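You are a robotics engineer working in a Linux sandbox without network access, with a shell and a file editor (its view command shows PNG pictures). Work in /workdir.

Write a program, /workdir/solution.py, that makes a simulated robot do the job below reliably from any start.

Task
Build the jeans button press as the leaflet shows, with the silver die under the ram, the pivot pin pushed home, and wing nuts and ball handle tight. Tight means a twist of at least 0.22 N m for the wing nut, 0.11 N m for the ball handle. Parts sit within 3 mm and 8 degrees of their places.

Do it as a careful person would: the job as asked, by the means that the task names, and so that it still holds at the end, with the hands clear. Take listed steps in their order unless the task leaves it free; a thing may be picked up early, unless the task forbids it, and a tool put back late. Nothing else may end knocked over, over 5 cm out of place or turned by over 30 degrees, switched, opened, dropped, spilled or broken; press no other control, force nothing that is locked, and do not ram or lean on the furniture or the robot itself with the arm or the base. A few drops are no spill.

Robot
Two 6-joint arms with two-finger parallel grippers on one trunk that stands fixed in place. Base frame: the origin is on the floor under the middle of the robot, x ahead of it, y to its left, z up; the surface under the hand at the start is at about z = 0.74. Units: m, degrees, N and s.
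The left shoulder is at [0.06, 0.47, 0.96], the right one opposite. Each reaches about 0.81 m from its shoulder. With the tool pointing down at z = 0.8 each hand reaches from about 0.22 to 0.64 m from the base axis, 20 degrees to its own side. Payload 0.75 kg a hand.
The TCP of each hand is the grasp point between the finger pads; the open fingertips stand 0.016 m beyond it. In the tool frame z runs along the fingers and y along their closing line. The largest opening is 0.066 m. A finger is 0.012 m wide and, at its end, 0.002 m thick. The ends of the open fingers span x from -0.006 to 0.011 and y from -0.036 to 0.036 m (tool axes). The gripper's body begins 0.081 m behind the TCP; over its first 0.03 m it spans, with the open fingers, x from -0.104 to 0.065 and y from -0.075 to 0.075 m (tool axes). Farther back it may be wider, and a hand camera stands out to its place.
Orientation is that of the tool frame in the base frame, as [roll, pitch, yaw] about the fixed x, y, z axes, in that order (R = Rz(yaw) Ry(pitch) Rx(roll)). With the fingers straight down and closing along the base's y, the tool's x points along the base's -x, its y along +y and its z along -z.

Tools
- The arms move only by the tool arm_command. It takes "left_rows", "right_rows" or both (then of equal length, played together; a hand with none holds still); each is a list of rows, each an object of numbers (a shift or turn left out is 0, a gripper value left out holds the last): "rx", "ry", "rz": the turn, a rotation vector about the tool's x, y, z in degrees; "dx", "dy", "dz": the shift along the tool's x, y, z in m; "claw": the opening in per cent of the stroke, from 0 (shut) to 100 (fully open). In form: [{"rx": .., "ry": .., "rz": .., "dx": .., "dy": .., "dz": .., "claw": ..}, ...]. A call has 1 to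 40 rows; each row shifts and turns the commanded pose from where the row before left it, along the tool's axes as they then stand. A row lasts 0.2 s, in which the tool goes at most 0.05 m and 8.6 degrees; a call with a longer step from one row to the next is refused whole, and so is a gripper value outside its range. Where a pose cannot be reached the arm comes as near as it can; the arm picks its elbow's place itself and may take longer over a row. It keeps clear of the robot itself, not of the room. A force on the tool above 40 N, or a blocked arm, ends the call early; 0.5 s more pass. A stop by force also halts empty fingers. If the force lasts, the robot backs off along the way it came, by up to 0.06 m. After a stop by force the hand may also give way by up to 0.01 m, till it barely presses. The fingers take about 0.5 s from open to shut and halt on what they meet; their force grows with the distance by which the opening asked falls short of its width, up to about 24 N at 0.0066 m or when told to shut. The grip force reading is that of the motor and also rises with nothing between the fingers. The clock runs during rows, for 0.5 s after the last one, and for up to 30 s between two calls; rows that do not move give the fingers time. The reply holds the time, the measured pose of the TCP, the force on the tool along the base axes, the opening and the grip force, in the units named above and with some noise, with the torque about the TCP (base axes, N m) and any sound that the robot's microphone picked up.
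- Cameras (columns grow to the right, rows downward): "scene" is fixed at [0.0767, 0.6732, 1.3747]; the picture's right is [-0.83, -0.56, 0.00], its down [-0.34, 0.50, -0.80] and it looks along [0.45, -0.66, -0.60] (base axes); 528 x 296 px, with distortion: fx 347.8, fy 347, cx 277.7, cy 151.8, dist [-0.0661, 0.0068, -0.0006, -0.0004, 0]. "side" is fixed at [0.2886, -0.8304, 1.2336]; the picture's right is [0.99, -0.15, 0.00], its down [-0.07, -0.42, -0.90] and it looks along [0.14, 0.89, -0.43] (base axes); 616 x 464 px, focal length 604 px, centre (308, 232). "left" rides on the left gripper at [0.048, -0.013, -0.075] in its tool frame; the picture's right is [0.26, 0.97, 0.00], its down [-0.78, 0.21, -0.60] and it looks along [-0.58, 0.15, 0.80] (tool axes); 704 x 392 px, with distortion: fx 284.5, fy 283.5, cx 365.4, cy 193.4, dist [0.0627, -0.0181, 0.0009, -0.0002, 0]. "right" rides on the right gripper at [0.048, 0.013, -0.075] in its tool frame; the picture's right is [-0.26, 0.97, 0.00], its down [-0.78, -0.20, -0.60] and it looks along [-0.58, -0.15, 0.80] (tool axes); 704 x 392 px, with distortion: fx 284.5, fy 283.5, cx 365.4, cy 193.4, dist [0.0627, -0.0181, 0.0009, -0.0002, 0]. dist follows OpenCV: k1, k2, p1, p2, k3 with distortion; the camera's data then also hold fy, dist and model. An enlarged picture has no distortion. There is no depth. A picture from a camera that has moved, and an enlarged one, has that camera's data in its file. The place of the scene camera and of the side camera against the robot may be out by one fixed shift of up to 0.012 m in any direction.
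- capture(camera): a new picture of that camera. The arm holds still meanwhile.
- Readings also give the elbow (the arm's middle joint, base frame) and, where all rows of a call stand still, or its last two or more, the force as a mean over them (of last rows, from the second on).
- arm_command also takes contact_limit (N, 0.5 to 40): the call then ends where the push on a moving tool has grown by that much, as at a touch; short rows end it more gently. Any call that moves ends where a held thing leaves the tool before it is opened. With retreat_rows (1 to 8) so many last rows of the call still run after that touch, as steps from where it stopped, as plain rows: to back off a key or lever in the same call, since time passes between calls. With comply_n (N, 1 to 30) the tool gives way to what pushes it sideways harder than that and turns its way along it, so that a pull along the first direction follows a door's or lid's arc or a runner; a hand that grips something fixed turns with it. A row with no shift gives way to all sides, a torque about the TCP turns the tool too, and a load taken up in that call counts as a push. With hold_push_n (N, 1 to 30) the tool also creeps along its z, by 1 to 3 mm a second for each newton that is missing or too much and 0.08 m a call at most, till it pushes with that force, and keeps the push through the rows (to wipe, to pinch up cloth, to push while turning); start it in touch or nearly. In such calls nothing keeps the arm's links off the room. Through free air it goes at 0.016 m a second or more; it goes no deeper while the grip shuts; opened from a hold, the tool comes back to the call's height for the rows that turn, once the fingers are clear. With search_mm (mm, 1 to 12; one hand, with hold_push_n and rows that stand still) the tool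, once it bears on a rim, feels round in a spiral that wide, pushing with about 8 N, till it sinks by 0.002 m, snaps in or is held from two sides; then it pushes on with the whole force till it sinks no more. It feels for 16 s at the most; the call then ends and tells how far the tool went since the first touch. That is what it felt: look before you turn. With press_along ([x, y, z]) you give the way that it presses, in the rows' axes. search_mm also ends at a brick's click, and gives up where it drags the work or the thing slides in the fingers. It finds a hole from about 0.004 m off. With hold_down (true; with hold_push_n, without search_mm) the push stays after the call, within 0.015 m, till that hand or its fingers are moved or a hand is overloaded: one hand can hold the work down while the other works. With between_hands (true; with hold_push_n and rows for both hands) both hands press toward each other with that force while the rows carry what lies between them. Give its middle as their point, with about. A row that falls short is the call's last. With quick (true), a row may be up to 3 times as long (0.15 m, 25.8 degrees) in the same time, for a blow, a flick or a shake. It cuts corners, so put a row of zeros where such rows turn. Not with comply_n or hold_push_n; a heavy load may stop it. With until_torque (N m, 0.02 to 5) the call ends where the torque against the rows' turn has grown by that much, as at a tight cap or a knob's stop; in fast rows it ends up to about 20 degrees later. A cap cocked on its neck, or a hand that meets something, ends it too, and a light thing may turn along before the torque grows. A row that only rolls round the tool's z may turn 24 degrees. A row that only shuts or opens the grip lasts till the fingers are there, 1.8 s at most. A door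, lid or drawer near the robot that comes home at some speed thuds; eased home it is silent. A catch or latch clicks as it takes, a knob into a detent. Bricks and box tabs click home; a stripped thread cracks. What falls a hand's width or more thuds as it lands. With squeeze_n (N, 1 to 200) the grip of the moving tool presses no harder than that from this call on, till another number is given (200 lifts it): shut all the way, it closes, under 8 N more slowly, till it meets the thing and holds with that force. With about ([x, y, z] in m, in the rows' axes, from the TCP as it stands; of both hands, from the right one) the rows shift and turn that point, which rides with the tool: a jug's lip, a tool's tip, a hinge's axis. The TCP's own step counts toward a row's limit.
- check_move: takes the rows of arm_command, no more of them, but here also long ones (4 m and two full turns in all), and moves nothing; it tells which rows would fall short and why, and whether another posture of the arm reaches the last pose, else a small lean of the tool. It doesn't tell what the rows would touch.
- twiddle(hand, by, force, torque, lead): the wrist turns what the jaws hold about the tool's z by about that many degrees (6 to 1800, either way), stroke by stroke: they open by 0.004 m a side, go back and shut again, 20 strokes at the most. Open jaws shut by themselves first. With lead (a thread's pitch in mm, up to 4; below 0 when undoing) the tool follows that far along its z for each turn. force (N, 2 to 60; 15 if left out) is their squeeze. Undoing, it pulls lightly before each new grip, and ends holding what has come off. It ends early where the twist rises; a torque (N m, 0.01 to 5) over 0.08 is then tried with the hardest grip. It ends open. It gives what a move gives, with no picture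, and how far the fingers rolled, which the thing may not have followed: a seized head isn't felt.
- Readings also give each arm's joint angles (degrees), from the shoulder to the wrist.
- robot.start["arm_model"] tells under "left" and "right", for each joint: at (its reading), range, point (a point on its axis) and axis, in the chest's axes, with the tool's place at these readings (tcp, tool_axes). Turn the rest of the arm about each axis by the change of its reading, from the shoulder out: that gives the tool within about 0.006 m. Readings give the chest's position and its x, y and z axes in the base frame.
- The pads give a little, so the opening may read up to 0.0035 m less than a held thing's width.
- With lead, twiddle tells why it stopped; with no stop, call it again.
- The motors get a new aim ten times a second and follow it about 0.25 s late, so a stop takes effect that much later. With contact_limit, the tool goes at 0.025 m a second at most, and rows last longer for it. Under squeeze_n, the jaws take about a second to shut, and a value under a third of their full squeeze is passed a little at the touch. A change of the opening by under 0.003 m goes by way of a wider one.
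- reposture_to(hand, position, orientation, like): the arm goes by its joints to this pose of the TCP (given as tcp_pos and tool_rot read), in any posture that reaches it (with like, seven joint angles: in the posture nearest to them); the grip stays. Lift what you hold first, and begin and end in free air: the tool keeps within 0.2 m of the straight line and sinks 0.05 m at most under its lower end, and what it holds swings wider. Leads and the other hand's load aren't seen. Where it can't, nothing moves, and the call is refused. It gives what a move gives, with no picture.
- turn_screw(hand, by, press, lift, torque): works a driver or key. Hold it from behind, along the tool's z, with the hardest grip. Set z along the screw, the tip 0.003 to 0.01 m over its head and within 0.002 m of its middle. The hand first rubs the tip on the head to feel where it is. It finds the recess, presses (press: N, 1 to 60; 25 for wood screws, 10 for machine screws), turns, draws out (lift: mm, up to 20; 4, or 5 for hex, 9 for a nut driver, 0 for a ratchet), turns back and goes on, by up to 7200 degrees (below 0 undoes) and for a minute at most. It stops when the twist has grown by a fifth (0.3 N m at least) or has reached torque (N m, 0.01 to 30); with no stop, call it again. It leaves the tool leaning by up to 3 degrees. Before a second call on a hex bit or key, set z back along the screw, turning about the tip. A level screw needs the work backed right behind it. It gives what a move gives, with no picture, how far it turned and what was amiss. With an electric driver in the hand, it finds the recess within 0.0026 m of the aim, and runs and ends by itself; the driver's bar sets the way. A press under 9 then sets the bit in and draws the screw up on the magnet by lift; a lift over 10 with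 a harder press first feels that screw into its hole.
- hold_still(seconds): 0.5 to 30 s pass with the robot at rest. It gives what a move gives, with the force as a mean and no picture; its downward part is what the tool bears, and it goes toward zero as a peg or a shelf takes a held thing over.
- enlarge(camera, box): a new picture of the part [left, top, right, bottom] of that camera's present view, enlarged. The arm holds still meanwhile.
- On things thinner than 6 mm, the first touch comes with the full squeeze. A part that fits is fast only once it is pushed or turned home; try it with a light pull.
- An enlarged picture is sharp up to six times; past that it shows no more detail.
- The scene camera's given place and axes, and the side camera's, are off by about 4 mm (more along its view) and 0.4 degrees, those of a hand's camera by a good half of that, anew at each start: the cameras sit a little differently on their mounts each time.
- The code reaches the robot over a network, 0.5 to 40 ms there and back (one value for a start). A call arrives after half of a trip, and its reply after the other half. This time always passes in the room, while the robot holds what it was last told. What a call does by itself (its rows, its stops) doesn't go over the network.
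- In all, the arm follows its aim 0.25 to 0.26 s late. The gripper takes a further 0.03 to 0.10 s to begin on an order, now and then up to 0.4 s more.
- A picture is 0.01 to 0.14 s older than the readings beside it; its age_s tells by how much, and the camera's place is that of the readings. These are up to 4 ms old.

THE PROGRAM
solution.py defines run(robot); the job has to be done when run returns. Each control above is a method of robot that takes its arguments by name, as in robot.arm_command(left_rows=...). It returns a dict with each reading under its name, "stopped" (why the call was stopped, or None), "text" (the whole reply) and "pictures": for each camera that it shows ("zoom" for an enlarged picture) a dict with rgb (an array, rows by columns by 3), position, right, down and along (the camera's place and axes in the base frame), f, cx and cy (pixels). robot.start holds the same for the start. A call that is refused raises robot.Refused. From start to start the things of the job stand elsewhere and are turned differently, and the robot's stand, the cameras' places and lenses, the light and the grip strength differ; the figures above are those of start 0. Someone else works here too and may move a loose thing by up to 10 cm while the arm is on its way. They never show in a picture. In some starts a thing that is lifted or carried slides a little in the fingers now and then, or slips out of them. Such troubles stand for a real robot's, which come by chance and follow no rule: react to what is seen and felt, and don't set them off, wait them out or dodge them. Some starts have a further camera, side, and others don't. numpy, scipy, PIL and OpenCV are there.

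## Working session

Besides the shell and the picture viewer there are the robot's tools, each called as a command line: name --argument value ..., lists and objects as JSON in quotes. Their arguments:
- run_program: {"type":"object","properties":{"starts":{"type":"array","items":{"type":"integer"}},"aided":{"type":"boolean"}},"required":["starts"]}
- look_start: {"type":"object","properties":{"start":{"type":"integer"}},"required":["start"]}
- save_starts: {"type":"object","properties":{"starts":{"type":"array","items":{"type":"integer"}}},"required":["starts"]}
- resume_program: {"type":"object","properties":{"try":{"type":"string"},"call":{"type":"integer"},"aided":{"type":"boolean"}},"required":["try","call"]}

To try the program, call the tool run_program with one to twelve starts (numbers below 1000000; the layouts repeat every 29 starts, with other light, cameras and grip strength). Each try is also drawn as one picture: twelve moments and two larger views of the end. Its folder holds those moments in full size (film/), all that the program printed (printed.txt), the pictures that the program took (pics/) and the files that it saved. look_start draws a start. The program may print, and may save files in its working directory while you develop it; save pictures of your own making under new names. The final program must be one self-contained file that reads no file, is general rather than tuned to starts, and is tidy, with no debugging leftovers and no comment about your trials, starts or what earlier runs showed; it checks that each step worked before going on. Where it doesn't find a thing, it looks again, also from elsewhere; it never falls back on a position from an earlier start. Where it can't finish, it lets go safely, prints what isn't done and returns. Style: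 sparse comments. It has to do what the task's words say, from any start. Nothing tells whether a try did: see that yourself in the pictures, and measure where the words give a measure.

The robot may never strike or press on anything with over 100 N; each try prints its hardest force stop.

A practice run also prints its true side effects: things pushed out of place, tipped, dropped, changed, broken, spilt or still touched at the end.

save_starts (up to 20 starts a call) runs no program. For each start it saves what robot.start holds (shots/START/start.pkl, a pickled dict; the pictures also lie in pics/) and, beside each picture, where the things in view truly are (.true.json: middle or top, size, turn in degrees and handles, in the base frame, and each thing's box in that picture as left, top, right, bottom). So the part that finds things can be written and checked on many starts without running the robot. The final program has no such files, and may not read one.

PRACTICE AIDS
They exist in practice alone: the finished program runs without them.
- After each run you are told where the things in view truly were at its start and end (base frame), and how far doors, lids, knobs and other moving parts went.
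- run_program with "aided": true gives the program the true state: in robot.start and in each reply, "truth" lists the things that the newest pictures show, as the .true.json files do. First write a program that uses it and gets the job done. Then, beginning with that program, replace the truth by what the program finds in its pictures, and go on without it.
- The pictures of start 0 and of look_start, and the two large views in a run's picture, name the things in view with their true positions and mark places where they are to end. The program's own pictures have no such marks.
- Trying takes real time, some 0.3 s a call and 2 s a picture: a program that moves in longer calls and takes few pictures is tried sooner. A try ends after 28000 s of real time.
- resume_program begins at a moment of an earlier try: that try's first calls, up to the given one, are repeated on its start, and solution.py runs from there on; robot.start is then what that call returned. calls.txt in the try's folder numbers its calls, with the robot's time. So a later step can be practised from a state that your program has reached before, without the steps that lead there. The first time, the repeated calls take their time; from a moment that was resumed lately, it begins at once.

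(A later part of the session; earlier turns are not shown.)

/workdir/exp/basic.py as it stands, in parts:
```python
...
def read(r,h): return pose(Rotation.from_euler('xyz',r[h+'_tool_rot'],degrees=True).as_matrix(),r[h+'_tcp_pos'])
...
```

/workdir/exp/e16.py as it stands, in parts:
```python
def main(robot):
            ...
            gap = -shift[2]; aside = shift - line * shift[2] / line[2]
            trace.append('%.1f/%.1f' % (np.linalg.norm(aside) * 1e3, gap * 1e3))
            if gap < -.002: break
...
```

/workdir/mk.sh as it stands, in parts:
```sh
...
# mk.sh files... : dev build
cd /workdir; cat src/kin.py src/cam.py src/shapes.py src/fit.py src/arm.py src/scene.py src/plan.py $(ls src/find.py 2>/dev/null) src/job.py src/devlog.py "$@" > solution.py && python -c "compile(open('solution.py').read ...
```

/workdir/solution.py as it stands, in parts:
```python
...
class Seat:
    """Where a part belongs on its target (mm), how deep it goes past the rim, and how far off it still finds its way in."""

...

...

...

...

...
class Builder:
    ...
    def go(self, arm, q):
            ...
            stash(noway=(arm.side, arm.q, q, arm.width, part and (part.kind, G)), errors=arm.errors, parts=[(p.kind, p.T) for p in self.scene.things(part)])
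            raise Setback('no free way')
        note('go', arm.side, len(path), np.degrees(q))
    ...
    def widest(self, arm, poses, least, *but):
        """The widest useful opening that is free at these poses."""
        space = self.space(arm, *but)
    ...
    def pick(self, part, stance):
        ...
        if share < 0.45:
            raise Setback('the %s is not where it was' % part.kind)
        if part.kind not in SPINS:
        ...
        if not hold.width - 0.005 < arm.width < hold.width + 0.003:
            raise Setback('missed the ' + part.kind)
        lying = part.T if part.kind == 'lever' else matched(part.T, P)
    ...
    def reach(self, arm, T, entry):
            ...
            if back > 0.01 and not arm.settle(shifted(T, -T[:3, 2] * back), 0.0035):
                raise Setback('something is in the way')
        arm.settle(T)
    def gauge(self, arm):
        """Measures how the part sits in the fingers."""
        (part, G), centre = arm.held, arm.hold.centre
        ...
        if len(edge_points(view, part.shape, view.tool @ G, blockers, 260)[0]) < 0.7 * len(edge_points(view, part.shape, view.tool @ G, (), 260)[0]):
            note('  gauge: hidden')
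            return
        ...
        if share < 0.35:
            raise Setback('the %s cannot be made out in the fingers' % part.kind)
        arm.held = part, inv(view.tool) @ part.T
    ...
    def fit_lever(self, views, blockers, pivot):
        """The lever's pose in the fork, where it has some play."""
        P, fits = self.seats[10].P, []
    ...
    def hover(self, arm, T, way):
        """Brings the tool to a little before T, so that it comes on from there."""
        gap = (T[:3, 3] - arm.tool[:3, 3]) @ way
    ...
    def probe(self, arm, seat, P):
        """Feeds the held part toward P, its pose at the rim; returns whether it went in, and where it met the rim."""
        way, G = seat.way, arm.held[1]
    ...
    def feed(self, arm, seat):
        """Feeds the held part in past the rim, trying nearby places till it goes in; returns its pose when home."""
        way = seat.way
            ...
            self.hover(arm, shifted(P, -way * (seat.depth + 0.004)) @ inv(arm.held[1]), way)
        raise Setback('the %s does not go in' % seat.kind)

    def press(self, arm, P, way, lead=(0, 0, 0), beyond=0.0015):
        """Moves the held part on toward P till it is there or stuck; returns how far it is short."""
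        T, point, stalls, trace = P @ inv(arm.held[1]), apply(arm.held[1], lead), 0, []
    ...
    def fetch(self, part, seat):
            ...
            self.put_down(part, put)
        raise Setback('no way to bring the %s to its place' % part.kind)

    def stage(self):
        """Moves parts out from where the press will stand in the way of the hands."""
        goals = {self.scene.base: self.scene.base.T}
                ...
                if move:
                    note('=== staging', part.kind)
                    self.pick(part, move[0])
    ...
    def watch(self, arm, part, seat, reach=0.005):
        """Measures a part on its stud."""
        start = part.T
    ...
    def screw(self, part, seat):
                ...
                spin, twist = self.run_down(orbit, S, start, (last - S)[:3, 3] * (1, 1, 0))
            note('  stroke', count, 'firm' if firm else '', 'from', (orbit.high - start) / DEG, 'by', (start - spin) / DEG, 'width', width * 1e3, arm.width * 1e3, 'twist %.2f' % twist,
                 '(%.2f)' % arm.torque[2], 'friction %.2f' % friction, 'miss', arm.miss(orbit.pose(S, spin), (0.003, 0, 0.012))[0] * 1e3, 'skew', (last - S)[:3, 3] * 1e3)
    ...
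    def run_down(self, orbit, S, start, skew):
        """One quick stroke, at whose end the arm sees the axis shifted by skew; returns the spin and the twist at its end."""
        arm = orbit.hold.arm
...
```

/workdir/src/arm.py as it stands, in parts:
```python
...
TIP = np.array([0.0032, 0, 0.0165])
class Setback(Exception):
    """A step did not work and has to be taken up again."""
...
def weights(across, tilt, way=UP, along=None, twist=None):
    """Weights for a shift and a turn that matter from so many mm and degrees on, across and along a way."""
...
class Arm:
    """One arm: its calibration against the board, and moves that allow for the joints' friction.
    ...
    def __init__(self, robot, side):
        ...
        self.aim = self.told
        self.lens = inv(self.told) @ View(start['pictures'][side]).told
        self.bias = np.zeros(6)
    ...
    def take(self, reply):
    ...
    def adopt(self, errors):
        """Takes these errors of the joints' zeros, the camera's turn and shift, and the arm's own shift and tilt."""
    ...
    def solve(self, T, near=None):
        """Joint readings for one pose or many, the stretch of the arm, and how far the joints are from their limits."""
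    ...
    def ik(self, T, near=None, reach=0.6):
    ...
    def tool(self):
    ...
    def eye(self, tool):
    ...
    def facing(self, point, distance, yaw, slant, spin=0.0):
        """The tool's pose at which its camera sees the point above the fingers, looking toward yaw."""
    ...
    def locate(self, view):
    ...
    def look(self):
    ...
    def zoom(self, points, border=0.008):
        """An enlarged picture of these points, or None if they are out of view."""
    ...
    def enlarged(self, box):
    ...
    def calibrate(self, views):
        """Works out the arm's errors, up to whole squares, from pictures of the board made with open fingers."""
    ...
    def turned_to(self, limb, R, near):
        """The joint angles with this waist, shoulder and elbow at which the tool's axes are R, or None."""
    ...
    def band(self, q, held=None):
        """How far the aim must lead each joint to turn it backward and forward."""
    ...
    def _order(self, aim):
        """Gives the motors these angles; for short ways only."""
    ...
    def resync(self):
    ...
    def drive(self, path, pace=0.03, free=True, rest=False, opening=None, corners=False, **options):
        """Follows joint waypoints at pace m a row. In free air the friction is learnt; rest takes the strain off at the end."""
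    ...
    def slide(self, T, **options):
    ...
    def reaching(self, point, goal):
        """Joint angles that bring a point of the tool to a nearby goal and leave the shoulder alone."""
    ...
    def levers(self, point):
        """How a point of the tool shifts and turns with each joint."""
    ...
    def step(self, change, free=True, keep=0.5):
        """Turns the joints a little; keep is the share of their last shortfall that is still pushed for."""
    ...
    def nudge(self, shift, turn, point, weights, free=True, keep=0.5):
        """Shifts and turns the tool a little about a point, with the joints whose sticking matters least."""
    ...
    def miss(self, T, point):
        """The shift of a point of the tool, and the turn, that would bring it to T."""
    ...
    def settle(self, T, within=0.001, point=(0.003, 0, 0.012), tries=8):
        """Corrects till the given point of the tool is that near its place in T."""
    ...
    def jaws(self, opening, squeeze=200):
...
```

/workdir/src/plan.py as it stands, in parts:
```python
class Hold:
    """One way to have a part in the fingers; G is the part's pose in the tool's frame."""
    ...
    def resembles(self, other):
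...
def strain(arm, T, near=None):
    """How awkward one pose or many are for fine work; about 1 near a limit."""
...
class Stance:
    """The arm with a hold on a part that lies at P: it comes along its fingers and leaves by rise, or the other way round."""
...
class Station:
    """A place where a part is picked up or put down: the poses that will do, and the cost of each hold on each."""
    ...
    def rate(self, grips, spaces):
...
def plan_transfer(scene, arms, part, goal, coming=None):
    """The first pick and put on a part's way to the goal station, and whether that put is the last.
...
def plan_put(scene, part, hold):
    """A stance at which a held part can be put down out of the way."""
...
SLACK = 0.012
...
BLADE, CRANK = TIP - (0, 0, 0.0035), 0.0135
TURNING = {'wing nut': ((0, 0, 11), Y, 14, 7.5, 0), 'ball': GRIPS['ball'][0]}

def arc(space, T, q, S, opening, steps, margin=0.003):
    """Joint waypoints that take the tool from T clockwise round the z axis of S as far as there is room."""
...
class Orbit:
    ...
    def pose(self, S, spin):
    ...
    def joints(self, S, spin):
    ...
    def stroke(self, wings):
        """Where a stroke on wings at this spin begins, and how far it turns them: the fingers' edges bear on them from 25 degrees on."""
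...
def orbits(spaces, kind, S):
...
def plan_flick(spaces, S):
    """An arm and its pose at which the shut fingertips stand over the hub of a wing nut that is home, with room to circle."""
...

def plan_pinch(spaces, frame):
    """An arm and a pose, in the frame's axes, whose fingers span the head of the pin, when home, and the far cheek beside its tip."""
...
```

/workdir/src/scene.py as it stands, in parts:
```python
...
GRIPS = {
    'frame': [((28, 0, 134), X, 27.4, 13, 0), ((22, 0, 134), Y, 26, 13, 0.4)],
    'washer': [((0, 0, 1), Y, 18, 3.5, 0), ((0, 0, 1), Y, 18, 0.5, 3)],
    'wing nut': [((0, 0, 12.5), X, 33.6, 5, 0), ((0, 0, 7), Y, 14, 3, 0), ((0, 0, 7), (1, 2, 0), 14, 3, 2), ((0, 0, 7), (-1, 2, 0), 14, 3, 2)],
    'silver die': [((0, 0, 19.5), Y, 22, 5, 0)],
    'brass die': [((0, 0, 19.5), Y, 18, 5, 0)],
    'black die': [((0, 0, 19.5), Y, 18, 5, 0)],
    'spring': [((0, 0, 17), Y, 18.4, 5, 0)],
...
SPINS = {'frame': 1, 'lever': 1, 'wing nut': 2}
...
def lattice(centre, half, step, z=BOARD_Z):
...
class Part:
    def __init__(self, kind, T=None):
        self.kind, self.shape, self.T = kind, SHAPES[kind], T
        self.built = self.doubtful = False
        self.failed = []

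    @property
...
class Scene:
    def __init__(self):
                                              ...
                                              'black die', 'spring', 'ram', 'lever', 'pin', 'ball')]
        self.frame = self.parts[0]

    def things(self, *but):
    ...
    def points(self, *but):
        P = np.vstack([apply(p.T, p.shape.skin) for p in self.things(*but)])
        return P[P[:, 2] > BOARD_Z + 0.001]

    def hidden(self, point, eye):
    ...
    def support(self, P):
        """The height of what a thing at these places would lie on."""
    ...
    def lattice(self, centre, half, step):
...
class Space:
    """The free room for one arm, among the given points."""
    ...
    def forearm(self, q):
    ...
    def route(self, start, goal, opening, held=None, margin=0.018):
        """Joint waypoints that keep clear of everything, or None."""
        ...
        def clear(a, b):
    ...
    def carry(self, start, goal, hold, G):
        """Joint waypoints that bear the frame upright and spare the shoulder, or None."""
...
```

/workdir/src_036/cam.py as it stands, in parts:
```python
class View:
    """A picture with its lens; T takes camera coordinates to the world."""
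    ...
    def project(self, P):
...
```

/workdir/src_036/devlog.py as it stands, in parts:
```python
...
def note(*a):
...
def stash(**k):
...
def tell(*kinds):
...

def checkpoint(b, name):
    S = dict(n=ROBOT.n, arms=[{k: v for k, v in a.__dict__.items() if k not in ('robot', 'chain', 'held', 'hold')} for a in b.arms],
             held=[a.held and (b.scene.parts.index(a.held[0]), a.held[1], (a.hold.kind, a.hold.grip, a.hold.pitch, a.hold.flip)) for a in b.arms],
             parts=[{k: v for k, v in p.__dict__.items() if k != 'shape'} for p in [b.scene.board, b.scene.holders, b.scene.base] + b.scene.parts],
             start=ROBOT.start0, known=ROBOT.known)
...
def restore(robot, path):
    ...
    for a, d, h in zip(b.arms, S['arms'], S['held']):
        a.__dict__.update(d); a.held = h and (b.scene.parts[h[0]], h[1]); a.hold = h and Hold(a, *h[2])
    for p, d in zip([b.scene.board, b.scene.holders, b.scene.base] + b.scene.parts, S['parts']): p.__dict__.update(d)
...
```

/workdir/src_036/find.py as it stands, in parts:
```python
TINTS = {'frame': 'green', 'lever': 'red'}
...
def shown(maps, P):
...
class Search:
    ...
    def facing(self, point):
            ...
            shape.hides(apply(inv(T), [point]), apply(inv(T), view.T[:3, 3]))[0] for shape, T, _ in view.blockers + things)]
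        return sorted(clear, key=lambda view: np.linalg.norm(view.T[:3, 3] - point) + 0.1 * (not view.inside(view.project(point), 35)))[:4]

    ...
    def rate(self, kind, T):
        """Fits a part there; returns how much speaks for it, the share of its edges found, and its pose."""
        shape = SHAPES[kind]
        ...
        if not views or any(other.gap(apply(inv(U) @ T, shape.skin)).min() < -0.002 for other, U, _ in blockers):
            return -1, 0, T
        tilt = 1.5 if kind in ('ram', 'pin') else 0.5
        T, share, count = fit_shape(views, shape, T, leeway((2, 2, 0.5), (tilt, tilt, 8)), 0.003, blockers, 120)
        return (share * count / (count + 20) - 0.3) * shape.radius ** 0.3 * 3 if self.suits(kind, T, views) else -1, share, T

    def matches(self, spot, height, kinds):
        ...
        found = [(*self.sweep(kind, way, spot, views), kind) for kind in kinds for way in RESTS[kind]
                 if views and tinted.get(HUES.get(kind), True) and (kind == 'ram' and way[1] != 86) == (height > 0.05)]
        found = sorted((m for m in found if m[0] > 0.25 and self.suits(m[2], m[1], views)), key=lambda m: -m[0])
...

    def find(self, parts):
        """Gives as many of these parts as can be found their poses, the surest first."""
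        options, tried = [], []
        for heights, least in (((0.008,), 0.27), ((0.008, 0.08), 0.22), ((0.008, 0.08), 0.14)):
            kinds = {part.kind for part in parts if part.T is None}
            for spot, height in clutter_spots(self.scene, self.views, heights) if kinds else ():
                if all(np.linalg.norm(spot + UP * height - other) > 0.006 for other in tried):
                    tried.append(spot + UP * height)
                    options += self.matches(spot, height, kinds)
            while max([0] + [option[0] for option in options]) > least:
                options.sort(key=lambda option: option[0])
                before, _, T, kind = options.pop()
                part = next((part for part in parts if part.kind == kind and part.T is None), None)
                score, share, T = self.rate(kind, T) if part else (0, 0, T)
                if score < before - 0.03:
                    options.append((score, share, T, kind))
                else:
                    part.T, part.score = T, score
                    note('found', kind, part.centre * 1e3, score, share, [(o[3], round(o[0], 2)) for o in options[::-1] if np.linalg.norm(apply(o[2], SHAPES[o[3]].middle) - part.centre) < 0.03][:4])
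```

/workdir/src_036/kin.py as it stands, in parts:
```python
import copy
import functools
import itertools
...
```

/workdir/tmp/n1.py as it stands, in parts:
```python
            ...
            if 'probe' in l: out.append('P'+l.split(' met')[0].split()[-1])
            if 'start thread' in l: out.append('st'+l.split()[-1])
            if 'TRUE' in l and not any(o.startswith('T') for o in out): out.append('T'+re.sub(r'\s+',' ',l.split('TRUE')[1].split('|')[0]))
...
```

```bash
cd /workdir; cp src/job.py src_036/job_old.py; cat > src/job.py <<'EOF'


PARK = (0.24, 0.52, 1.05)
# Where each hand looks to take in its side of the board: ahead of the base and outward from it, and the picture's spin.
SURVEY = ((-0.18, 0.34, 0), (-0.05, 0.38, 0), (0.1, 0.33, 0), (0.1, 0.07, 0), (-0.16, 0.04, 0), (-0.08, 0.12, 100), (-0.02, 0.2, -110))
HALVES = ((0.03, 0, 0.53, 0.5), (0.47, 0, 0.97, 0.5))
TIGHT = {'wing nut': 0.22, 'ball': 0.11}
LOOSE = ('lever', 'pin', 'ball')
PITCH, JOINT_DRAG = 0.001, 0.08


class Seat:
    """Where a part belongs on its target (mm), how deep it goes past the rim, and how far off it still finds its way in."""

    def __init__(self, kind, target, place, depth, capture, short=0.0, lead=(0, 0, 0), R=None):
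        self.kind, self.target, self.local = kind, target, at(np.eye(4), *place, R)
        self.depth, self.capture, self.short, self.lead = depth / 1000, capture / 1000, short / 1000, np.divide(lead, 1000)
        self.twist = {'frame': 0.4, 'lever': 1.0, 'pin': 2.0}.get(kind, 6) * DEG
        self.slant = {'frame': 1.0, 'ram': 1.2, 'lever': 1.5}.get(kind, 2.5) * DEG

    @property
    def P(self):
        return self.target.T @ self.local

    @property
    def way(self):
        return -self.P[:3, 2]

    def judge(self, stance, space):
        """What it costs that the camera cannot see the seat from this stance, or that a threaded part cannot be turned far."""
        rim = apply(stance.P, self.lead + UP * (self.depth - self.short + 0.001))
        cost = 1.5 * (self.target is space.scene.base and self.kind != 'frame' and space.scene.hidden(rim, space.arm.eye(stance.lifted)[:3, 3]))
        return cost + (0.3 * (12 - len(arc(space, stance.T, stance.q, stance.P, stance.opening, 12))) if self.kind in TIGHT else 0)

    def station(self, P):
        spins, out = 1 if SPINS.get(self.kind) == 1 else 24, P[:3, 2]
        return Station(shifted(P, out * self.short), out * (self.depth - self.short + 0.012), spins, 0.003, seat=self.judge)


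class Mover:
    """Moves the two arms about the scene, one at a time."""

    def __init__(self, robot):
        self.robot, self.scene = robot, Scene()
        self.arms = [Arm(robot, side) for side in ('left', 'right')]
        base, frame, lever = self.scene.base, self.scene.frame, self.scene.lever
        seats = ([Seat('frame', base, (5, 13, 20), 19, 1.3)]
                 + [Seat('washer', base, (x, 13, 29.9), 9.1, 1.6, 5.5) for x in (-80, 90)]
                 + [Seat('wing nut', base, (x, 13, 31.9), 7.1, 1.4, 5.5) for x in (-80, 90)]
                 + [Seat('silver die', frame, (-30, 0, 0.5), 9.4, 1.2), Seat('brass die', base, (-45, -35, 10.6), 9.4, 1.2),
                    Seat('black die', base, (15, -35, 10.6), 9.4, 1.2), Seat('spring', frame, (-30.2, 0, 109), 6, 1.8),
                    Seat('ram', frame, (-30.2, 0, 62), 73, 1.8), Seat('lever', frame, (-40.2, 0, 148.2), 21.8, 0.9, lead=(68, 0, 0)),
                    Seat('pin', frame, (28, 17.6, 158.2), 31, 1.4, 6, R=rot([math.pi / 2, 0, 0])),
                    Seat('ball', lever, (-72, 0, 7.7), 8.3, 1.4, 6.7)])
        for part, seat in zip(self.scene.parts, seats):
            part.seat = seat

    def space(self, arm, *but):
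        return Space(self.scene, arm, self.scene.points(*but))

    def go(self, arm, q, **options):
        part, G = arm.held or (None, None)
        space = self.space(arm, part)
        if not arm.in_step:
            arm.resync()
        path = q is not None and (arm.heavy and space.carry(arm.q, q, arm.hold, G) or space.route(arm.q, q, arm.width, part and (part.shape, G)))
        if not path:
            stash(noway=(arm.side, arm.q, q, arm.width, part and (part.kind, G)), errors=arm.errors, parts=[(p.kind, p.T) for p in self.scene.things(part)])
            raise Setback('no free way')
        note('go', arm.side, len(path), np.degrees(q))
        arm.parked = False
        arm.drive(path, pace=0.025 if part else 0.04, corners=len(path) < 12, **options)
        if np.abs(arm.q - q).max() > 8 * DEG:
            raise Setback('the arm did not get there')

    def parking(self, arm):
        return arm.ik(pose(tool_axes(0.3 * arm.sign, 0), np.multiply(PARK, (1, arm.sign, 1))))

    def use(self, arm):
        """Parks every other arm."""
        for other in self.arms:
            if other is not arm and not other.parked:
                self.go(other, self.parking(other))
                other.parked = True

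    def widest(self, arm, poses, least, *but):
        """The widest useful opening that is free at these poses."""
        space = self.space(arm, *but)
        need = min([0.004] + [space.gap(T, least) - 0.0003 for T in poses])
        for opening in np.minimum(least + np.array([0.014, 0.009, 0.004]), STROKE):
            if min(space.gap(T, opening) for T in poses) > need:
                return opening
        return least

    def reach(self, arm, T, entry):
        """Brings the fingers along their own line to T."""
        for back, pace in ((entry - 0.014, 0.012), (0.014, 0.008), (0.002, 0.005)):
            arm.slide(shifted(T, -T[:3, 2] * back), pace=pace)
            if back > 0.01 and not arm.settle(shifted(T, -T[:3, 2] * back), 0.0035 if back > 0.015 else 0.002):
                break
        else:
            arm.settle(T)
        if np.linalg.norm(arm.miss(T, BLADE)[0]) > 0.0035:
            raise Setback('something is in the way')

    def withdraw(self, arm, distance=0.04):
        """Draws the fingers back along their own line, or else upward."""
        T = arm.tool
        for way, share in itertools.product((-T[:3, 2], unit(UP - T[:3, 2]), UP), (1, 0.6)):
            path = arm.line(shifted(T, way * distance * share))
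            if path:
                return arm.drive(path, pace=0.012)
        arm.drive([arm.q - (0, distance / 0.5, 0, 0, 0, 0)], pace=0.012)


class Lookout(Mover):
    """Finds things and measures where they are."""

    def survey(self):
        """Calibrates both arms over the board, and finds the base and all the parts."""
        scene, shift = self.scene, self.wander()
        for arm in self.arms:
            arm.resync()
            arm.drive([self.parking(arm)], opening=STROKE)
            arm.parked = True
        pictures = [*self.robot.start['pictures'].values(), self.robot.capture(camera='scene')['pictures']['scene']]
        scene.base.T = spot_base([View(picture) for picture in pictures])
        scene.board.T = scene.holders.T = pose(None, scene.base.T[:3, 3])
        views, bases = [], []
        for arm in self.arms:
            own = self.scan(arm, shift)
            arm.calibrate(own)
            bases.append(find_base([arm.locate(view) for view in own if view.dist.any()]))
            views += own
        arm.shift(*np.round((bases[0] - bases[1])[:2, 3] / GRID) * GRID)
        views = [view.arm.locate(view) for view in views]
        scene.base.T = bases[0]
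        scene.board.T = scene.holders.T = find_board([view for view in views if view.dist.any()], bases[0][:3, 3])
        self.seek(views)
        for one, other in (scene.parts[1:3], scene.parts[3:5]):
            if one.T is None or other.T is not None and (one.centre - other.centre) @ scene.base.T[:3, 0] > 0:
                one.T, other.T = other.T, one.T

    def wander(self):
        """A new shift for the places from which the board is scanned."""
        self.scans = getattr(self, 'scans', -1) + 1
        return min(self.scans, 1) * 0.05 * rot_z(2.4 * self.scans)[:, 1]

    def scan(self, arm, shift):
        """Pictures of this arm's side of the board."""
        self.use(arm)
        views, space = [], self.space(arm)
        for x, y, spin in SURVEY:
            point = self.scene.board.T[:3, 3] + shift + (x, y * arm.sign, 0)
            for slant, yaw, distance in itertools.product((12, 20, 28, 36, 44), (0, 15, 30), (0.31, 0.35, 0.39)):
                T = arm.facing(point, distance, -yaw * DEG * arm.sign, slant * DEG, spin * DEG * arm.sign)
                q = arm.ik(T, reach=0.58)
                if q is not None and T[2, 3] > 0.97 and T[0, 3] > 0.18 and min(space.gap(T, STROKE), space.forearm(q)) > 0.012:
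                    self.go(arm, q, rest=True, opening=STROKE)
                    whole = arm.look()
                    views += [whole] + [arm.enlarged(np.multiply(box, (whole.w, whole.h) * 2)) for box in HALVES]
                    break
        return views

    def viewers(self, point, count):
        """Brings one arm after another to see the point, each time from a new side."""
        options, rays = [], []
        for arm, slant, yaw, distance, spin in itertools.product(self.arms, (15, 30, 42, 55), range(0, 360, 30), (0.25, 0.32), (0, 90, -90)):
            T = arm.facing(point, distance, yaw * DEG, slant * DEG, spin * DEG)
            if T[2, 3] > 0.9 and T[0, 3] > 0.2 and T[1, 3] * arm.sign > -0.25:
                options.append((float(strain(arm, T)) + abs(slant - 35) / 40 + 5 * distance, arm, T, unit(arm.eye(T)[:3, 3] - point)))
        spaces = {arm: self.space(arm) for arm in self.arms}
        for _ in range(count):
            options.sort(key=lambda option: option[0] + 0.3 * option[1].parked + sum(12 * max(option[3] @ ray - 0.7, 0) for ray in rays))
            for cost, arm, T, ray in options:
                q = arm.solve(T)[0]
                if cost < 6 and min(spaces[arm].gap(T, STROKE), spaces[arm].forearm(q)) > 0.015 and not self.scene.hidden(point + ray * 0.035, point + ray * 0.25):
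                    rays.append(ray)
                    self.use(arm)
                    self.go(arm, q, rest=True, opening=STROKE)
                    yield arm
                    break

    def seek(self, views=()):
        """Finds the parts that are missing or in doubt: in the pictures at hand, by a closer look, then all over the board."""
        scene, views, seen, spots = self.scene, list(views), [], []
        for turn in range(5):
            doubtful = [part for part in scene.parts if part.doubtful and all(math.dist(part.centre[:2], other[:2]) > 0.04 for other in seen)]
            places, fresh = [part.centre for part in doubtful] + spots, len(views)
            if doubtful and not turn:
                self.use(None)
            for part in doubtful:
                part.T, part.doubtful = None, False
            missing = [part for part in scene.parts if part.T is None]
            if not missing:
                break
            for place in places:
                if all(math.dist(place[:2], other[:2]) > 0.04 for other in seen):
                    seen.append(np.r_[place[:2], scene.support(place) + 0.01])
                    for arm in self.viewers(seen[-1], 2):
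                        views += filter(None, (arm.look(), arm.zoom(seen[-1:], 0.1)))
            if len(views) == fresh and (turn or not views):
                shift = self.wander()
                views += [view for arm in self.arms for view in self.scan(arm, shift)]
            for part in missing:
                if part.kind in TINTS:
                    part.T = find_tinted(scene, views, part)
            spots = Search(scene, [view for view in views if not view.dist.any()]).find([part for part in missing if part.kind not in TINTS])
            note('seek', turn, len(views), 'missing', [p.kind for p in scene.parts if p.T is None], 'doubtful', [p.kind for p in scene.parts if p.doubtful], len(spots))
        for part in scene.parts:
            part.doubtful = False

    def seek_press(self):
        base = self.scene.base
        T = find_base([arm.look() for arm in self.viewers(base.centre + UP * 0.01, 3)])
        self.scene.move(base, T if T[:3, 0] @ base.T[:3, 0] > 0 else T @ pose(rot_z(math.pi)))
        base.doubtful = False

    def blockers(self, part, eye, T):
        found, ray = [], apply(T, part.shape.middle) - eye
        for other in self.scene.things(part):
            share = np.clip((other.centre - eye) @ ray / (ray @ ray), 0, 1)
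            if np.linalg.norm(other.centre - eye - share * ray) < other.shape.radius + part.shape.radius:
                found.append((other.shape, other.T, -0.0002))
        return found

    def refit(self, arm, part, prior, reach, starts=(), enough=0.6):
        """Fits a part in a new close picture, from its last pose and if need be from others; returns as fit_shape does."""
        view = arm.zoom(apply(part.T, part.shape.corners), 0.012)
        if view is None:
            return part.T, 0.0, 0
        blockers = self.blockers(part, view.T[:3, 3], part.T)
        fits = [fit_shape([view], part.shape, part.T, prior, reach, blockers)]
        if fits[0][1] < enough:
            fits += [fit_shape([view], part.shape, T, prior, reach, blockers) for T in starts]
        T, share, count = max(fits, key=lambda fit: fit[1] * fit[2] / (fit[2] + 15))
        note('  fit', part.kind, (apply(T, part.shape.middle) - part.centre) * 1e3, np.degrees(rotvec(T[:3, :3] @ part.T[:3, :3].T)), share, count, len(fits))
        stash(kind=part.kind, T0=part.T, T=T, views=[(view.T, view.n)])
        return T, share, count

    def verify(self, arm, part):
        """Measures a loose part from near by, and tells whether it is still there."""
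        tilt = 1.5 if part.kind in ('frame', 'lever', 'ram', 'pin') else 0.4
        starts = [shifted(part.T, rot_z(k * math.pi / 3)[:, 0] * 0.007) for k in range(6)]
        T, share, count = self.refit(arm, part, leeway((3, 3, 0.4 + tilt / 2), (tilt, tilt, 8)), 0.005, starts, 0.52)
        part.doubtful = share < 0.47
        if not part.doubtful:
            part.T = T
        return not part.doubtful

    def gauge(self, arm):
        """Measures how the part sits in the fingers."""
        (part, G), centre = arm.held, arm.hold.centre
        view = arm.zoom(apply(arm.tool @ G, part.shape.corners), 0.008)
        if view is None or arm.width < arm.hold.width - 0.006:
            raise Setback('the %s has slipped' % part.kind)
        due, axes = view.tool @ G, view.tool[:3, :3]
        blockers, prior = self.blockers(part, view.T[:3, 3], due), leeway((1, 0.3, 0.7), (1, 1.5, 1), axes)
        if len(edge_points(view, part.shape, due, blockers, 260)[0]) < 0.7 * len(edge_points(view, part.shape, due, (), 260)[0]):
            note('  gauge: hidden')
            return

        def tried(pivot, x, z, spin=0):
            start = shifted(turned(due @ pose(rot_z(spin * DEG)), apply(due, centre), axes[:, 1] * pivot * DEG), axes @ (x, 0, z) / 1000)
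            T, share, _ = fit_shape([view], part.shape, start, prior, 0.003, blockers, pivot=centre)
            return share - 0.008 * abs(pivot) ** 0.8 - 0.01 * math.hypot(x, z), share, T

        fits = [tried(pivot, 0, 0, spin) for pivot in (0, -8, 8) for spin in range(0, 60, 6 if part.kind == 'pin' else 60)]
        if max(fit[1] for fit in fits) < 0.6:
            fits += [tried(*start) for start in itertools.product(range(-36, 37, 9), (-5, 0, 5), (-5, 0, 5, 10))]
        _, share, T = max(fits, key=lambda fit: fit[0])
        note('  gauge', part.kind, (apply(T, centre) - apply(due, centre)) @ axes * 1e3, np.degrees(rotvec(T[:3, :3] @ due[:3, :3].T)) @ axes, share, len(fits))
        stash(kind=part.kind, T0=due, T=T, views=[(view.T, view.n)])
        if share < 0.35:
            raise Setback('the %s cannot be made out in the fingers' % part.kind)
        part.T, arm.held = T, (part, inv(view.tool) @ T)

    def aim(self, arm, target, point):
        """Measures where the press, and the target on it, lie as this arm sees them near that point."""
        scene, base = self.scene, self.scene.base
        views = [view for view in (arm.look(), arm.zoom([point], 0.03)) if view]
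        scene.move(base, matched(pose(None, (*base.T[:2, 3], BOARD_Z)), base.T))
        if scene.frame.built:
            scene.move(scene.frame, scene.frame.seat.P)
        built = [base] + [part for part in scene.parts if part.built]
        fixed = [part for part in built if part.kind not in LOOSE and part.kind != 'wing nut']
        shape, pivot = joined([(part.shape, inv(base.T) @ part.T) for part in fixed]), apply(inv(base.T), point)
        blockers = [(arm.held[0].shape, views[0].tool @ arm.held[1], 0.0005)] if arm.held else []
        blockers += [(part.shape, part.T, 0.001) for part in built if part not in fixed]

        def tried(x, y, yaw):
            T = turned(at(base.T, x, y, 0), point, UP * yaw * DEG)
            T = fit_shape(views[:1], shape, T, leeway((4, 4, 1.2), (0.3, 0.3, 2)), 0.007, blockers, 500, pivot)[0]
            return fit_shape(views, shape, T, leeway((1, 1, 0.7), (0.2, 0.2, 1)), 0.0015, blockers, 500, pivot)

        fits = [tried(0, 0, 0)]
        if fits[0][1] < 0.6 and fits[0][2] >= 60:
            fits += [tried(*start) for start in ((9, 0, 0), (-9, 0, 0), (0, 9, 0), (0, -9, 0), (0, 0, 4), (0, 0, -4))]
        T, share, count = max(fits, key=lambda fit: fit[1] * fit[2] / (fit[2] + 30))
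        note('  aim', (apply(T, pivot) - point) * 1e3, np.degrees(rotvec(T[:3, :3] @ base.T[:3, :3].T)), share, count, len(fits))
        if count >= 60 and share > 0.4:
            scene.move(base, T)
        elif count >= 200:
            base.doubtful = True
            raise Setback('the press is not where it was')
        blockers = blockers[:bool(arm.held)] + [(part.shape, part.T, -0.0002 if part in fixed else 0.001) for part in built if part is not target]
        pivot = apply(inv(target.T), apply(base.T, pivot))
        if target is scene.lever:
            T, share, count = self.fit_lever(views, blockers, pivot)
        else:
            T, share, count = fit_shape(views, target.shape, target.T, leeway(0.4, (0.15, 0.15, 0.4)), 0.001, blockers, 500, pivot)
        note('  aim', target.kind, (apply(T, pivot) - apply(target.T, pivot)) * 1e3, np.degrees(rotvec(T[:3, :3] @ target.T[:3, :3].T)), share, count)
        stash(kind=target.kind, T0=target.T, T=T, views=[(v.T, v.n) for v in views])
        if share > 0.4:
            scene.move(target, T)

    def fit_lever(self, views, blockers, pivot):
        """The lever's pose in the fork, where it has some play."""
        seat, fits = self.scene.lever.seat, []
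        prior, hole = leeway((2.5, 4, 1.2), (1, 1, 1.5), seat.P[:3, :3]), apply(seat.P, seat.lead + UP * 0.01)
        for yaw, along in itertools.product((0, -1.5, 1.5, -3, 3), (0, -3, 3)):
            start = turned(at(seat.P, along, 0, 0), hole, UP * yaw * DEG)
            fits.append(fit_shape(views, SHAPES['lever'], start, prior, 0.003, blockers, 400, pivot, seat.P))
        return max(fits, key=lambda fit: fit[1])

    def confirm(self, arm, part):
        """Makes sure by sight that the part sits where it was put on its seat."""
        seat, local = part.seat, inv(part.seat.P) @ part.T
        starts = [(0, 0, 0, rot_z(spin * DEG)) for spin in range(20, 180, 20) if part.kind == 'wing nut'] + [(0, 0, 5)]
        for k, arm in enumerate(itertools.chain([arm, arm], self.viewers(part.centre, 2))):
            if k:
                self.aim(arm, seat.target, part.centre)
            part.T = seat.P @ local
            T, share, count = self.refit(arm, part, leeway(1.5, (1, 1, 4)), 0.003, [at(part.T, *start) for start in starts], 0.5)
            if count >= 45 and share > 0.45:
                off, part.T = np.linalg.norm(apply(T, part.shape.middle) - part.centre), T
                if off < 0.0035:
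                    return
                if k > 1:
                    raise Setback('the %s is not quite in its place' % part.kind)
        part.doubtful = True
        raise Setback('the %s is not in its place' % part.kind)


class Handler(Lookout):
    """Picks parts up, and puts them down or in."""

    def pick(self, part, stance):
        hold, arm = stance.hold, stance.hold.arm
        part.failed.append(hold)
        self.use(arm)
        self.go(arm, stance.q_entry)
        arm.jaws(self.widest(arm, [between(stance.T, stance.entry, k / 2) for k in range(3)], stance.opening, part))
        before = part.T
        if not self.verify(arm, part):
            part.failed.pop()
            raise Setback('the %s is not where it was' % part.kind)
        if part.kind not in SPINS:
            part.T = matched(part.T, before)
        P, part.doubtful = part.T @ inv(before) @ stance.P, True
        T = P @ inv(hold.G)
        self.reach(arm, T, hold.entry)
        if hold.grip[3] < 1:
            arm.slide(shifted(T, -UP * 0.003), pace=0.003, free=False)
            arm.resync()
        arm.jaws(0, 10 if part.kind == 'washer' else 200)
        note('  width', arm.width * 1e3, 'of', hold.width * 1e3, 'off', apply(inv(T), arm.tool[:3, 3]) * 1e3)
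        if not hold.width - 0.005 < arm.width < hold.width + 0.003:
            raise Setback('missed the ' + part.kind)
        lying = part.T if part.kind == 'lever' else matched(part.T, P)
        slip = apply(inv(arm.tool) @ lying, hold.centre) - apply(hold.G, hold.centre)
        arm.held, arm.hold, arm.stance = (part, shifted(hold.G, slip * (1, 0, 1))), hold, stance
        self.lift(arm, stance.rise)
        self.gauge(arm)

    def lift(self, arm, rise):
        if arm.heavy:
            path = [arm.turned_to(arm.q[:3] - (0, 0, share * rise[2] / Chain.FORE), arm.tool[:3, :3], arm.q) for share in (0.2, 0.4, 0.6, 0.8, 1)]
            arm.drive([q for q in path if q is not None] or [arm.q], free=False)
        else:
            arm.slide(shifted(arm.tool, rise), pace=0.008)

    def hover(self, arm, T, way):
        """Brings the tool to a little before T, so that it comes on from there."""
        gap = (T[:3, 3] - arm.tool[:3, 3]) @ way
        if arm.heavy:
            return self.lift(arm, UP * (0.013 - gap)) if gap < 0.008 else None
        if gap < 0.011:
            arm.slide(shifted(arm.tool, way * (gap - 0.016)), pace=0.006)
        arm.slide(shifted(T, -way * (0.009 if abs(way[2]) > 0.5 else 0.006)), pace=0.004)

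    def probe(self, arm, seat, P):
        """Feeds the held part toward P, its pose at the rim; returns whether it went in, and where it met the rim."""
        way, G = seat.way, arm.held[1]
        T, point = P @ inv(G), apply(G, seat.lead)
        self.hover(arm, T, way)
        side = np.linalg.svd([way])[2][1:]
        stalls, fixes, met, trace = 0, 0, None, []
        for _ in range(60):
            shift, turn = arm.miss(T, point)
            swing = arm.levers(point)[:3, 1]
            swung = unit(swing) @ way > 0.8
            line = unit(swing) if swung else way
            gap = shift @ way
            aside = shift - line * gap / (line @ way)
            trace.append('%.1f/%.1f' % (np.linalg.norm(aside) * 1e3, gap * 1e3))
            if stalls < 3 and (gap > -0.001 or met is None):
                met = way * gap - shift
            if gap < -0.0025 or stalls > (5 if seat.kind in TIGHT and gap < -0.0004 else 8):
                break
            askew = abs(turn[2]) > seat.twist or np.linalg.norm(turn[:2]) > seat.slant
            care = weights(0.3, 0.5 * seat.slant / DEG, line, 2.5, 0.6 * seat.twist / DEG)
            if gap > 0.0015 and fixes < 14 and (askew or np.linalg.norm(aside) > 0.0006 + 0.1 * max(gap - 0.004, 0)):
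                arm.nudge(aside + line * min(gap - 0.004, 0), turn, point, care)
                fixes += 1
                trace[-1] += 'T'
                continue
            push = np.eye(6)[1] * 0.0018 / np.linalg.norm(swing)
            if stalls > 2:
                sway = 0.002 * np.array([math.cos(2.4 * stalls), math.sin(2.4 * stalls)]) @ side + shift - way * gap
                J = arm.levers(point)[:3] * (1, not swung, not swung, 1, 1, 0)
                arm.step(J.T @ np.linalg.solve(J @ J.T + 1e-3 * np.eye(3), sway + way * 0.0018 * (not swung)) + push * swung, False)
                trace[-1] += 'W'
            elif swung:
                arm.step(push, gap > 0.003, 0.7)
            else:
                care = weights(0.4, 0.6 * seat.slant / DEG, way, 0.7, 0.6 * seat.twist / DEG)
                arm.nudge(aside * (gap > 0) + way * 0.0025, turn * (gap > 0), point, care, gap > 0.003)
            gain = gap - arm.miss(T, point)[0] @ way
            stalls = stalls + 1 if stalls > 2 or (gap < 0.0025 and gain < 0.0004) else 0
        note('  probe', ' '.join(trace), 'met', met * 1e3, 'turn', np.degrees(turn))
        return (-0.0048 < gap < 0.0018 if seat.kind in TIGHT else gap < -0.0025), met

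    def feed(self, arm, part):
        """Feeds the held part in past the rim, trying nearby places till it goes in; returns its pose when home."""
        seat = part.seat
        side = np.linalg.svd([seat.way])[2][1:]
        spots = np.stack(np.meshgrid(*[np.arange(-12, 13) * 0.0003] * 2), -1).reshape(-1, 2)
        chance = (1 + np.sum(spots ** 2, 1) / 0.001 ** 2) ** -2.5

        def caught(place):
            return np.exp(-(np.linalg.norm(spots - place, axis=-1) / seat.capture) ** 4)

        for _ in range(7):
            self.gauge(arm)
            self.aim(arm, seat.target, apply(seat.P, seat.lead) - seat.way * seat.depth)
            way, G = seat.way, arm.held[1]
            P = seat.P if SPINS.get(part.kind) == 1 else matched(seat.P, arm.tool @ G)
            T = shifted(P, -way * seat.short) @ inv(G)
            if arm.ik(T, arm.q) is None or self.space(arm, part).gap(T, arm.width) < -0.002:
                raise Setback('the %s has shifted too far in the fingers' % part.kind)
            offset = spots[np.argmax(caught(spots[:, None]) @ chance)] @ side
            inside, met = self.probe(arm, seat, shifted(P, offset - way * seat.depth))
            home = shifted(P, (offset + met) / 2)
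            if inside and (part.kind not in TIGHT or self.start_thread(arm, part, home)):
                return home
            chance *= 1 - 0.8 * caught(side @ (offset + met))
            self.hover(arm, shifted(P, -way * (seat.depth + 0.006)) @ inv(G), way)
        raise Setback('the %s does not go in' % part.kind)

    def start_thread(self, arm, part, P):
        """Turns the held part on its stud as far as the arm can, with a light push; returns whether the thread has caught."""
        now = arm.tool @ arm.held[1]
        S = matched(shifted(P, UP * (now[2, 3] - P[2, 3] - 0.0015)), now)
        path = arc(self.space(arm, part), S @ inv(arm.held[1]), arm.q, S, arm.stance.opening, 24)
        note('  start thread', len(path) * 6)
        if path:
            arm.drive(path, pace=0.014, free=False)
        return self.threaded(arm, part)

    def threaded(self, arm, part):
        """Pulls lightly: a part on its thread stays where it is, or brings the lever along."""
        T, lever = arm.tool, self.scene.lever
        arm.slide(shifted(T, UP * 0.008), pace=0.004, free=False)
        rise = arm.tool[2, 3] - T[2, 3]
        note('  pull', rise * 1e3)
        if part.kind == 'ball' and rise > 0.0035:
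            views, hole = [arm.look()], apply(lever.T, lever.seat.lead + UP * 0.01)
            blockers = [(part.shape, views[0].tool @ arm.held[1], 0.001), (self.scene.frame.shape, self.scene.frame.T, 0)]
            shares = [fit_shape(views, lever.shape, turned(lever.T, hole, lever.T[:3, 1] * lift / 0.14), leeway(0.5, 0.2), 0.001, blockers)[1]
                      for lift in (0, rise)]
            note('  lever', np.array(shares) * 100)
            rise *= shares[0] > shares[1]
        if rise < 0.0035:
            arm.slide(T, pace=0.004, free=False)
        return rise < 0.0035

    def press(self, arm, P, way, lead, beyond, patience=2):
        """Moves the held part on toward P till it is there or stuck; returns how far it is short."""
        T, point, stalls, trace = P @ inv(arm.held[1]), apply(arm.held[1], lead), 0, []
        side = np.linalg.svd([way])[2][1:]
        for _ in range(50):
            shift, turn = arm.miss(T, point)
            gap = shift @ way
            trace.append('%.1f/%.1f' % (np.linalg.norm(shift - way * gap) * 1e3, gap * 1e3))
            if gap < 0.0005 - beyond or stalls > (1 if gap < 0.0015 else 2 if gap < 0.0025 else patience):
                break
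            sway = 0.003 * (stalls > 2) * np.array([math.cos(2.4 * stalls), math.sin(2.4 * stalls)]) @ side
            arm.nudge(0.5 * (shift - way * gap) + sway + way * np.clip(0.6 * gap, 0.0018, 0.005 if stalls < 2 else 0.003), 0.5 * turn,
                      point, weights(0.5, 1, way, 0.7, 2), False, 0.75)
            stalls = stalls + 1 if gap - arm.miss(T, point)[0] @ way < 0.0004 else 0
        note('  press', ' '.join(trace), 'turn', np.degrees(turn))
        return gap

    def release(self, arm):
        part, G = arm.held
        T = arm.tool
        opening = self.widest(arm, [T, shifted(T, -T[:3, 2] * 0.02)], arm.stance.opening, part)
        part.T, part.doubtful, arm.held = T @ G, True, None
        arm.resync()
        arm.jaws(opening)
        note('  let go', (arm.tool[:3, 3] - T[:3, 3]) * 1e3, opening * 1e3)
        self.withdraw(arm, arm.hold.entry)

    def put_down(self, part, stance):
        arm = stance.hold.arm
        arm.stance = stance
        self.go(arm, stance.q_over)
        with contextlib.suppress(Setback):
            self.gauge(arm)
        G = arm.held[1]
        P = stance.P if part.kind in SPINS else matched(stance.P, arm.tool @ G)
        T = P @ inv(G)
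        if arm.line(T) is None or self.space(arm, part).gap(T, arm.width) < -0.002:
            T = shifted(stance.T, UP * (apply(stance.P, part.shape.corners)[:, 2].min() - apply(stance.T @ G, part.shape.corners)[:, 2].min()))
        self.hover(arm, T, -UP)
        self.press(arm, T @ G, -UP, stance.hold.centre, 0.001)
        self.release(arm)
        part.T = P
        if not self.verify(arm, part):
            raise Setback('the %s has not stayed as it was put down' % part.kind)

    def fetch(self, part):
        """Brings the part to just before its seat; returns the arm."""
        for _ in range(5):
            pick, put, last = plan_transfer(self.scene, self.arms, part, part.seat.station(part.seat.P))
            self.pick(part, pick)
            if last:
                put.hold.arm.stance = put
                self.go(put.hold.arm, put.q_over)
                return put.hold.arm
            self.put_down(part, put)
            part.failed.pop()
        raise Setback('no way to bring the %s to its place' % part.kind)

    def insert(self, part):
        seat, arm = part.seat, self.fetch(part)
        P = shifted(self.feed(arm, part), -seat.way * seat.short)
        if part.kind == 'pin':
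            arm.slide(P @ inv(arm.held[1]), pace=0.004, free=False)
        if part.kind not in TIGHT:
            lead = seat.lead if part.kind in ('frame', 'lever') else arm.hold.centre
            gap = self.press(arm, P, seat.way, lead, 0 if seat.short else 0.0015, 2 if part.kind == 'pin' else 8)
            if gap > (0.015 if part.kind == 'pin' else 0.003):
                raise Setback('the %s is stuck' % part.kind)
        self.leave_seated(arm, part)

    def leave_seated(self, arm, part):
        seat, held = part.seat, arm.tool @ arm.held[1]
        self.release(arm)
        part.T, part.doubtful = seat.P if SPINS.get(part.kind) == 1 else matched(seat.P, held), False
        if part.kind in TIGHT or part.kind == 'pin':
            part.T = shifted(part.T, -seat.way * seat.short)
        if part.kind != 'pin':
            self.confirm(arm, part)
        part.built = True
        tell(part.kind)

    def stage(self):
        """Moves parts out from where the press will stand in the way of the hands."""
        goals = {self.scene.base: self.scene.base.T}
        for part in self.scene.parts:
            P = goals[part.seat.target] @ part.seat.local
            if len(goals) > 1 and part.T is not None:
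                coming = np.vstack([apply(T, other.shape.skin) for other, T in goals.items()][1:])
                move = plan_transfer(self.scene, self.arms, part, part.seat.station(P), coming)
                if move:
                    note('=== staging', part.kind)
                    self.pick(part, move[0])
                    self.put_down(part, move[1])
                    part.failed.pop()
            goals[part] = P

    def let_go(self):
        """After a setback: puts down what is held and gets the fingers clear."""
        for arm in self.arms:
            if arm.parked:
                continue
            arm.resync()
            if arm.held:
                arm.jaws(0)
                part, G = arm.held
                part.T, part.doubtful = arm.tool @ G, True
                if arm.width > 0.001:
                    self.set_aside(arm, part)
                    continue
                arm.held = None
            if self.space(arm).gap(arm.tool, arm.width) < 0.015:
                arm.jaws(self.widest(arm, [arm.tool], arm.width + 0.008 * (arm.width > 0.001)))
                self.withdraw(arm)

    def set_aside(self, arm, part):
        stance = arm.stance
        way, off = unit(stance.rise), stance.P[:3, 3] + stance.rise - part.T[:3, 3]
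        if off @ way > 0 and np.linalg.norm(np.cross(off, way)) < 0.03:
            if part.kind in TIGHT and np.linalg.norm(part.T[:3, 3] - part.seat.P[:3, 3]) < 0.01 and self.threaded(arm, part):
                return self.leave_seated(arm, part)
            self.lift(arm, way * (off @ way))
        self.put_down(part, plan_put(self.scene, part, arm.hold))


class Builder(Handler):
    """Builds the press."""

    def axis(self, part):
        return pose(part.seat.P[:3, :3], part.T[:3, 3])

    def wings(self, nut):
        M = inv(nut.seat.P) @ nut.T
        return math.atan2(M[1, 0], M[0, 0])

    def watch(self, arm, part, reach=0.005):
        """Measures a part on its stud."""
        seat, nut = part.seat, part.kind == 'wing nut'
        starts = [at(part.T, 0, 0, 0, rot_z(spin * DEG)) for spin in range(15, 180, 15) if nut]
        starts += [matched(at(seat.P, 0, y, z), part.T) for y in ((0,) if nut else (0, -5, 5)) for z in (0, 3, 6)]
        T, share, count = self.refit(arm, part, leeway((2, 2, 1), (0.4, 0.4, 12)), reach, starts, 0.62 if nut else 0.5)
        if share > 0.38:
            part.T = matched(pose(seat.P[:3, :3], T[:3, 3]), T)
            note('  watch: off', (T[:3, 3] - seat.P[:3, 3]) * 1e3)
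        elif count >= 45:
            part.built = False
            self.confirm(arm, part)
            part.built = True
            raise Setback('the %s was not to be seen from the hand that turns it' % part.kind)

    def come_to(self, arm, part, q, opening):
        """Brings an arm near a part on its stud, and measures that part from there."""
        self.use(arm)
        self.go(arm, q)
        arm.jaws(opening)
        self.aim(arm, part.seat.target, part.centre)
        self.watch(arm, part, 0.005 if part.kind == 'wing nut' else 0.008)

    def enter(self, part, orbit, spin):
        arm, T = orbit.hold.arm, orbit.pose(self.axis(part), spin)
        self.come_to(arm, part, arm.solve(shifted(T, -T[:3, 2] * 0.035), orbit.joints(self.axis(part), spin))[0], orbit.hold.width + SLACK)
        return arm

    def grip(self, orbit):
        arm = orbit.hold.arm
        arm.jaws(0)
        if not orbit.hold.width - 0.004 < arm.width < 0.036:
            raise Setback('missed the ' + orbit.hold.kind)

    def tighten(self, orbit, S, spin, goal):
        """One slow stroke that ends at the twist asked for, or where the fingers begin to slip off; returns the spin and the twist."""
        arm, twists, width = orbit.hold.arm, [0.0, 0.0], 0.0
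        while spin > orbit.low and len(twists) < (32 if max(twists[-3:]) > 0.16 else 18):
            before, spin = orbit.joints(S, spin), spin - 3 * DEG
            q = orbit.joints(S, spin)
            low, high = arm.band(q)
            arm.order(q + np.where(q > before, high, low))
            twists.append(arm.twist)
            width = max(width, arm.width)
            if min(twists[-2:]) >= goal or arm.width < width - 0.0007:
                break
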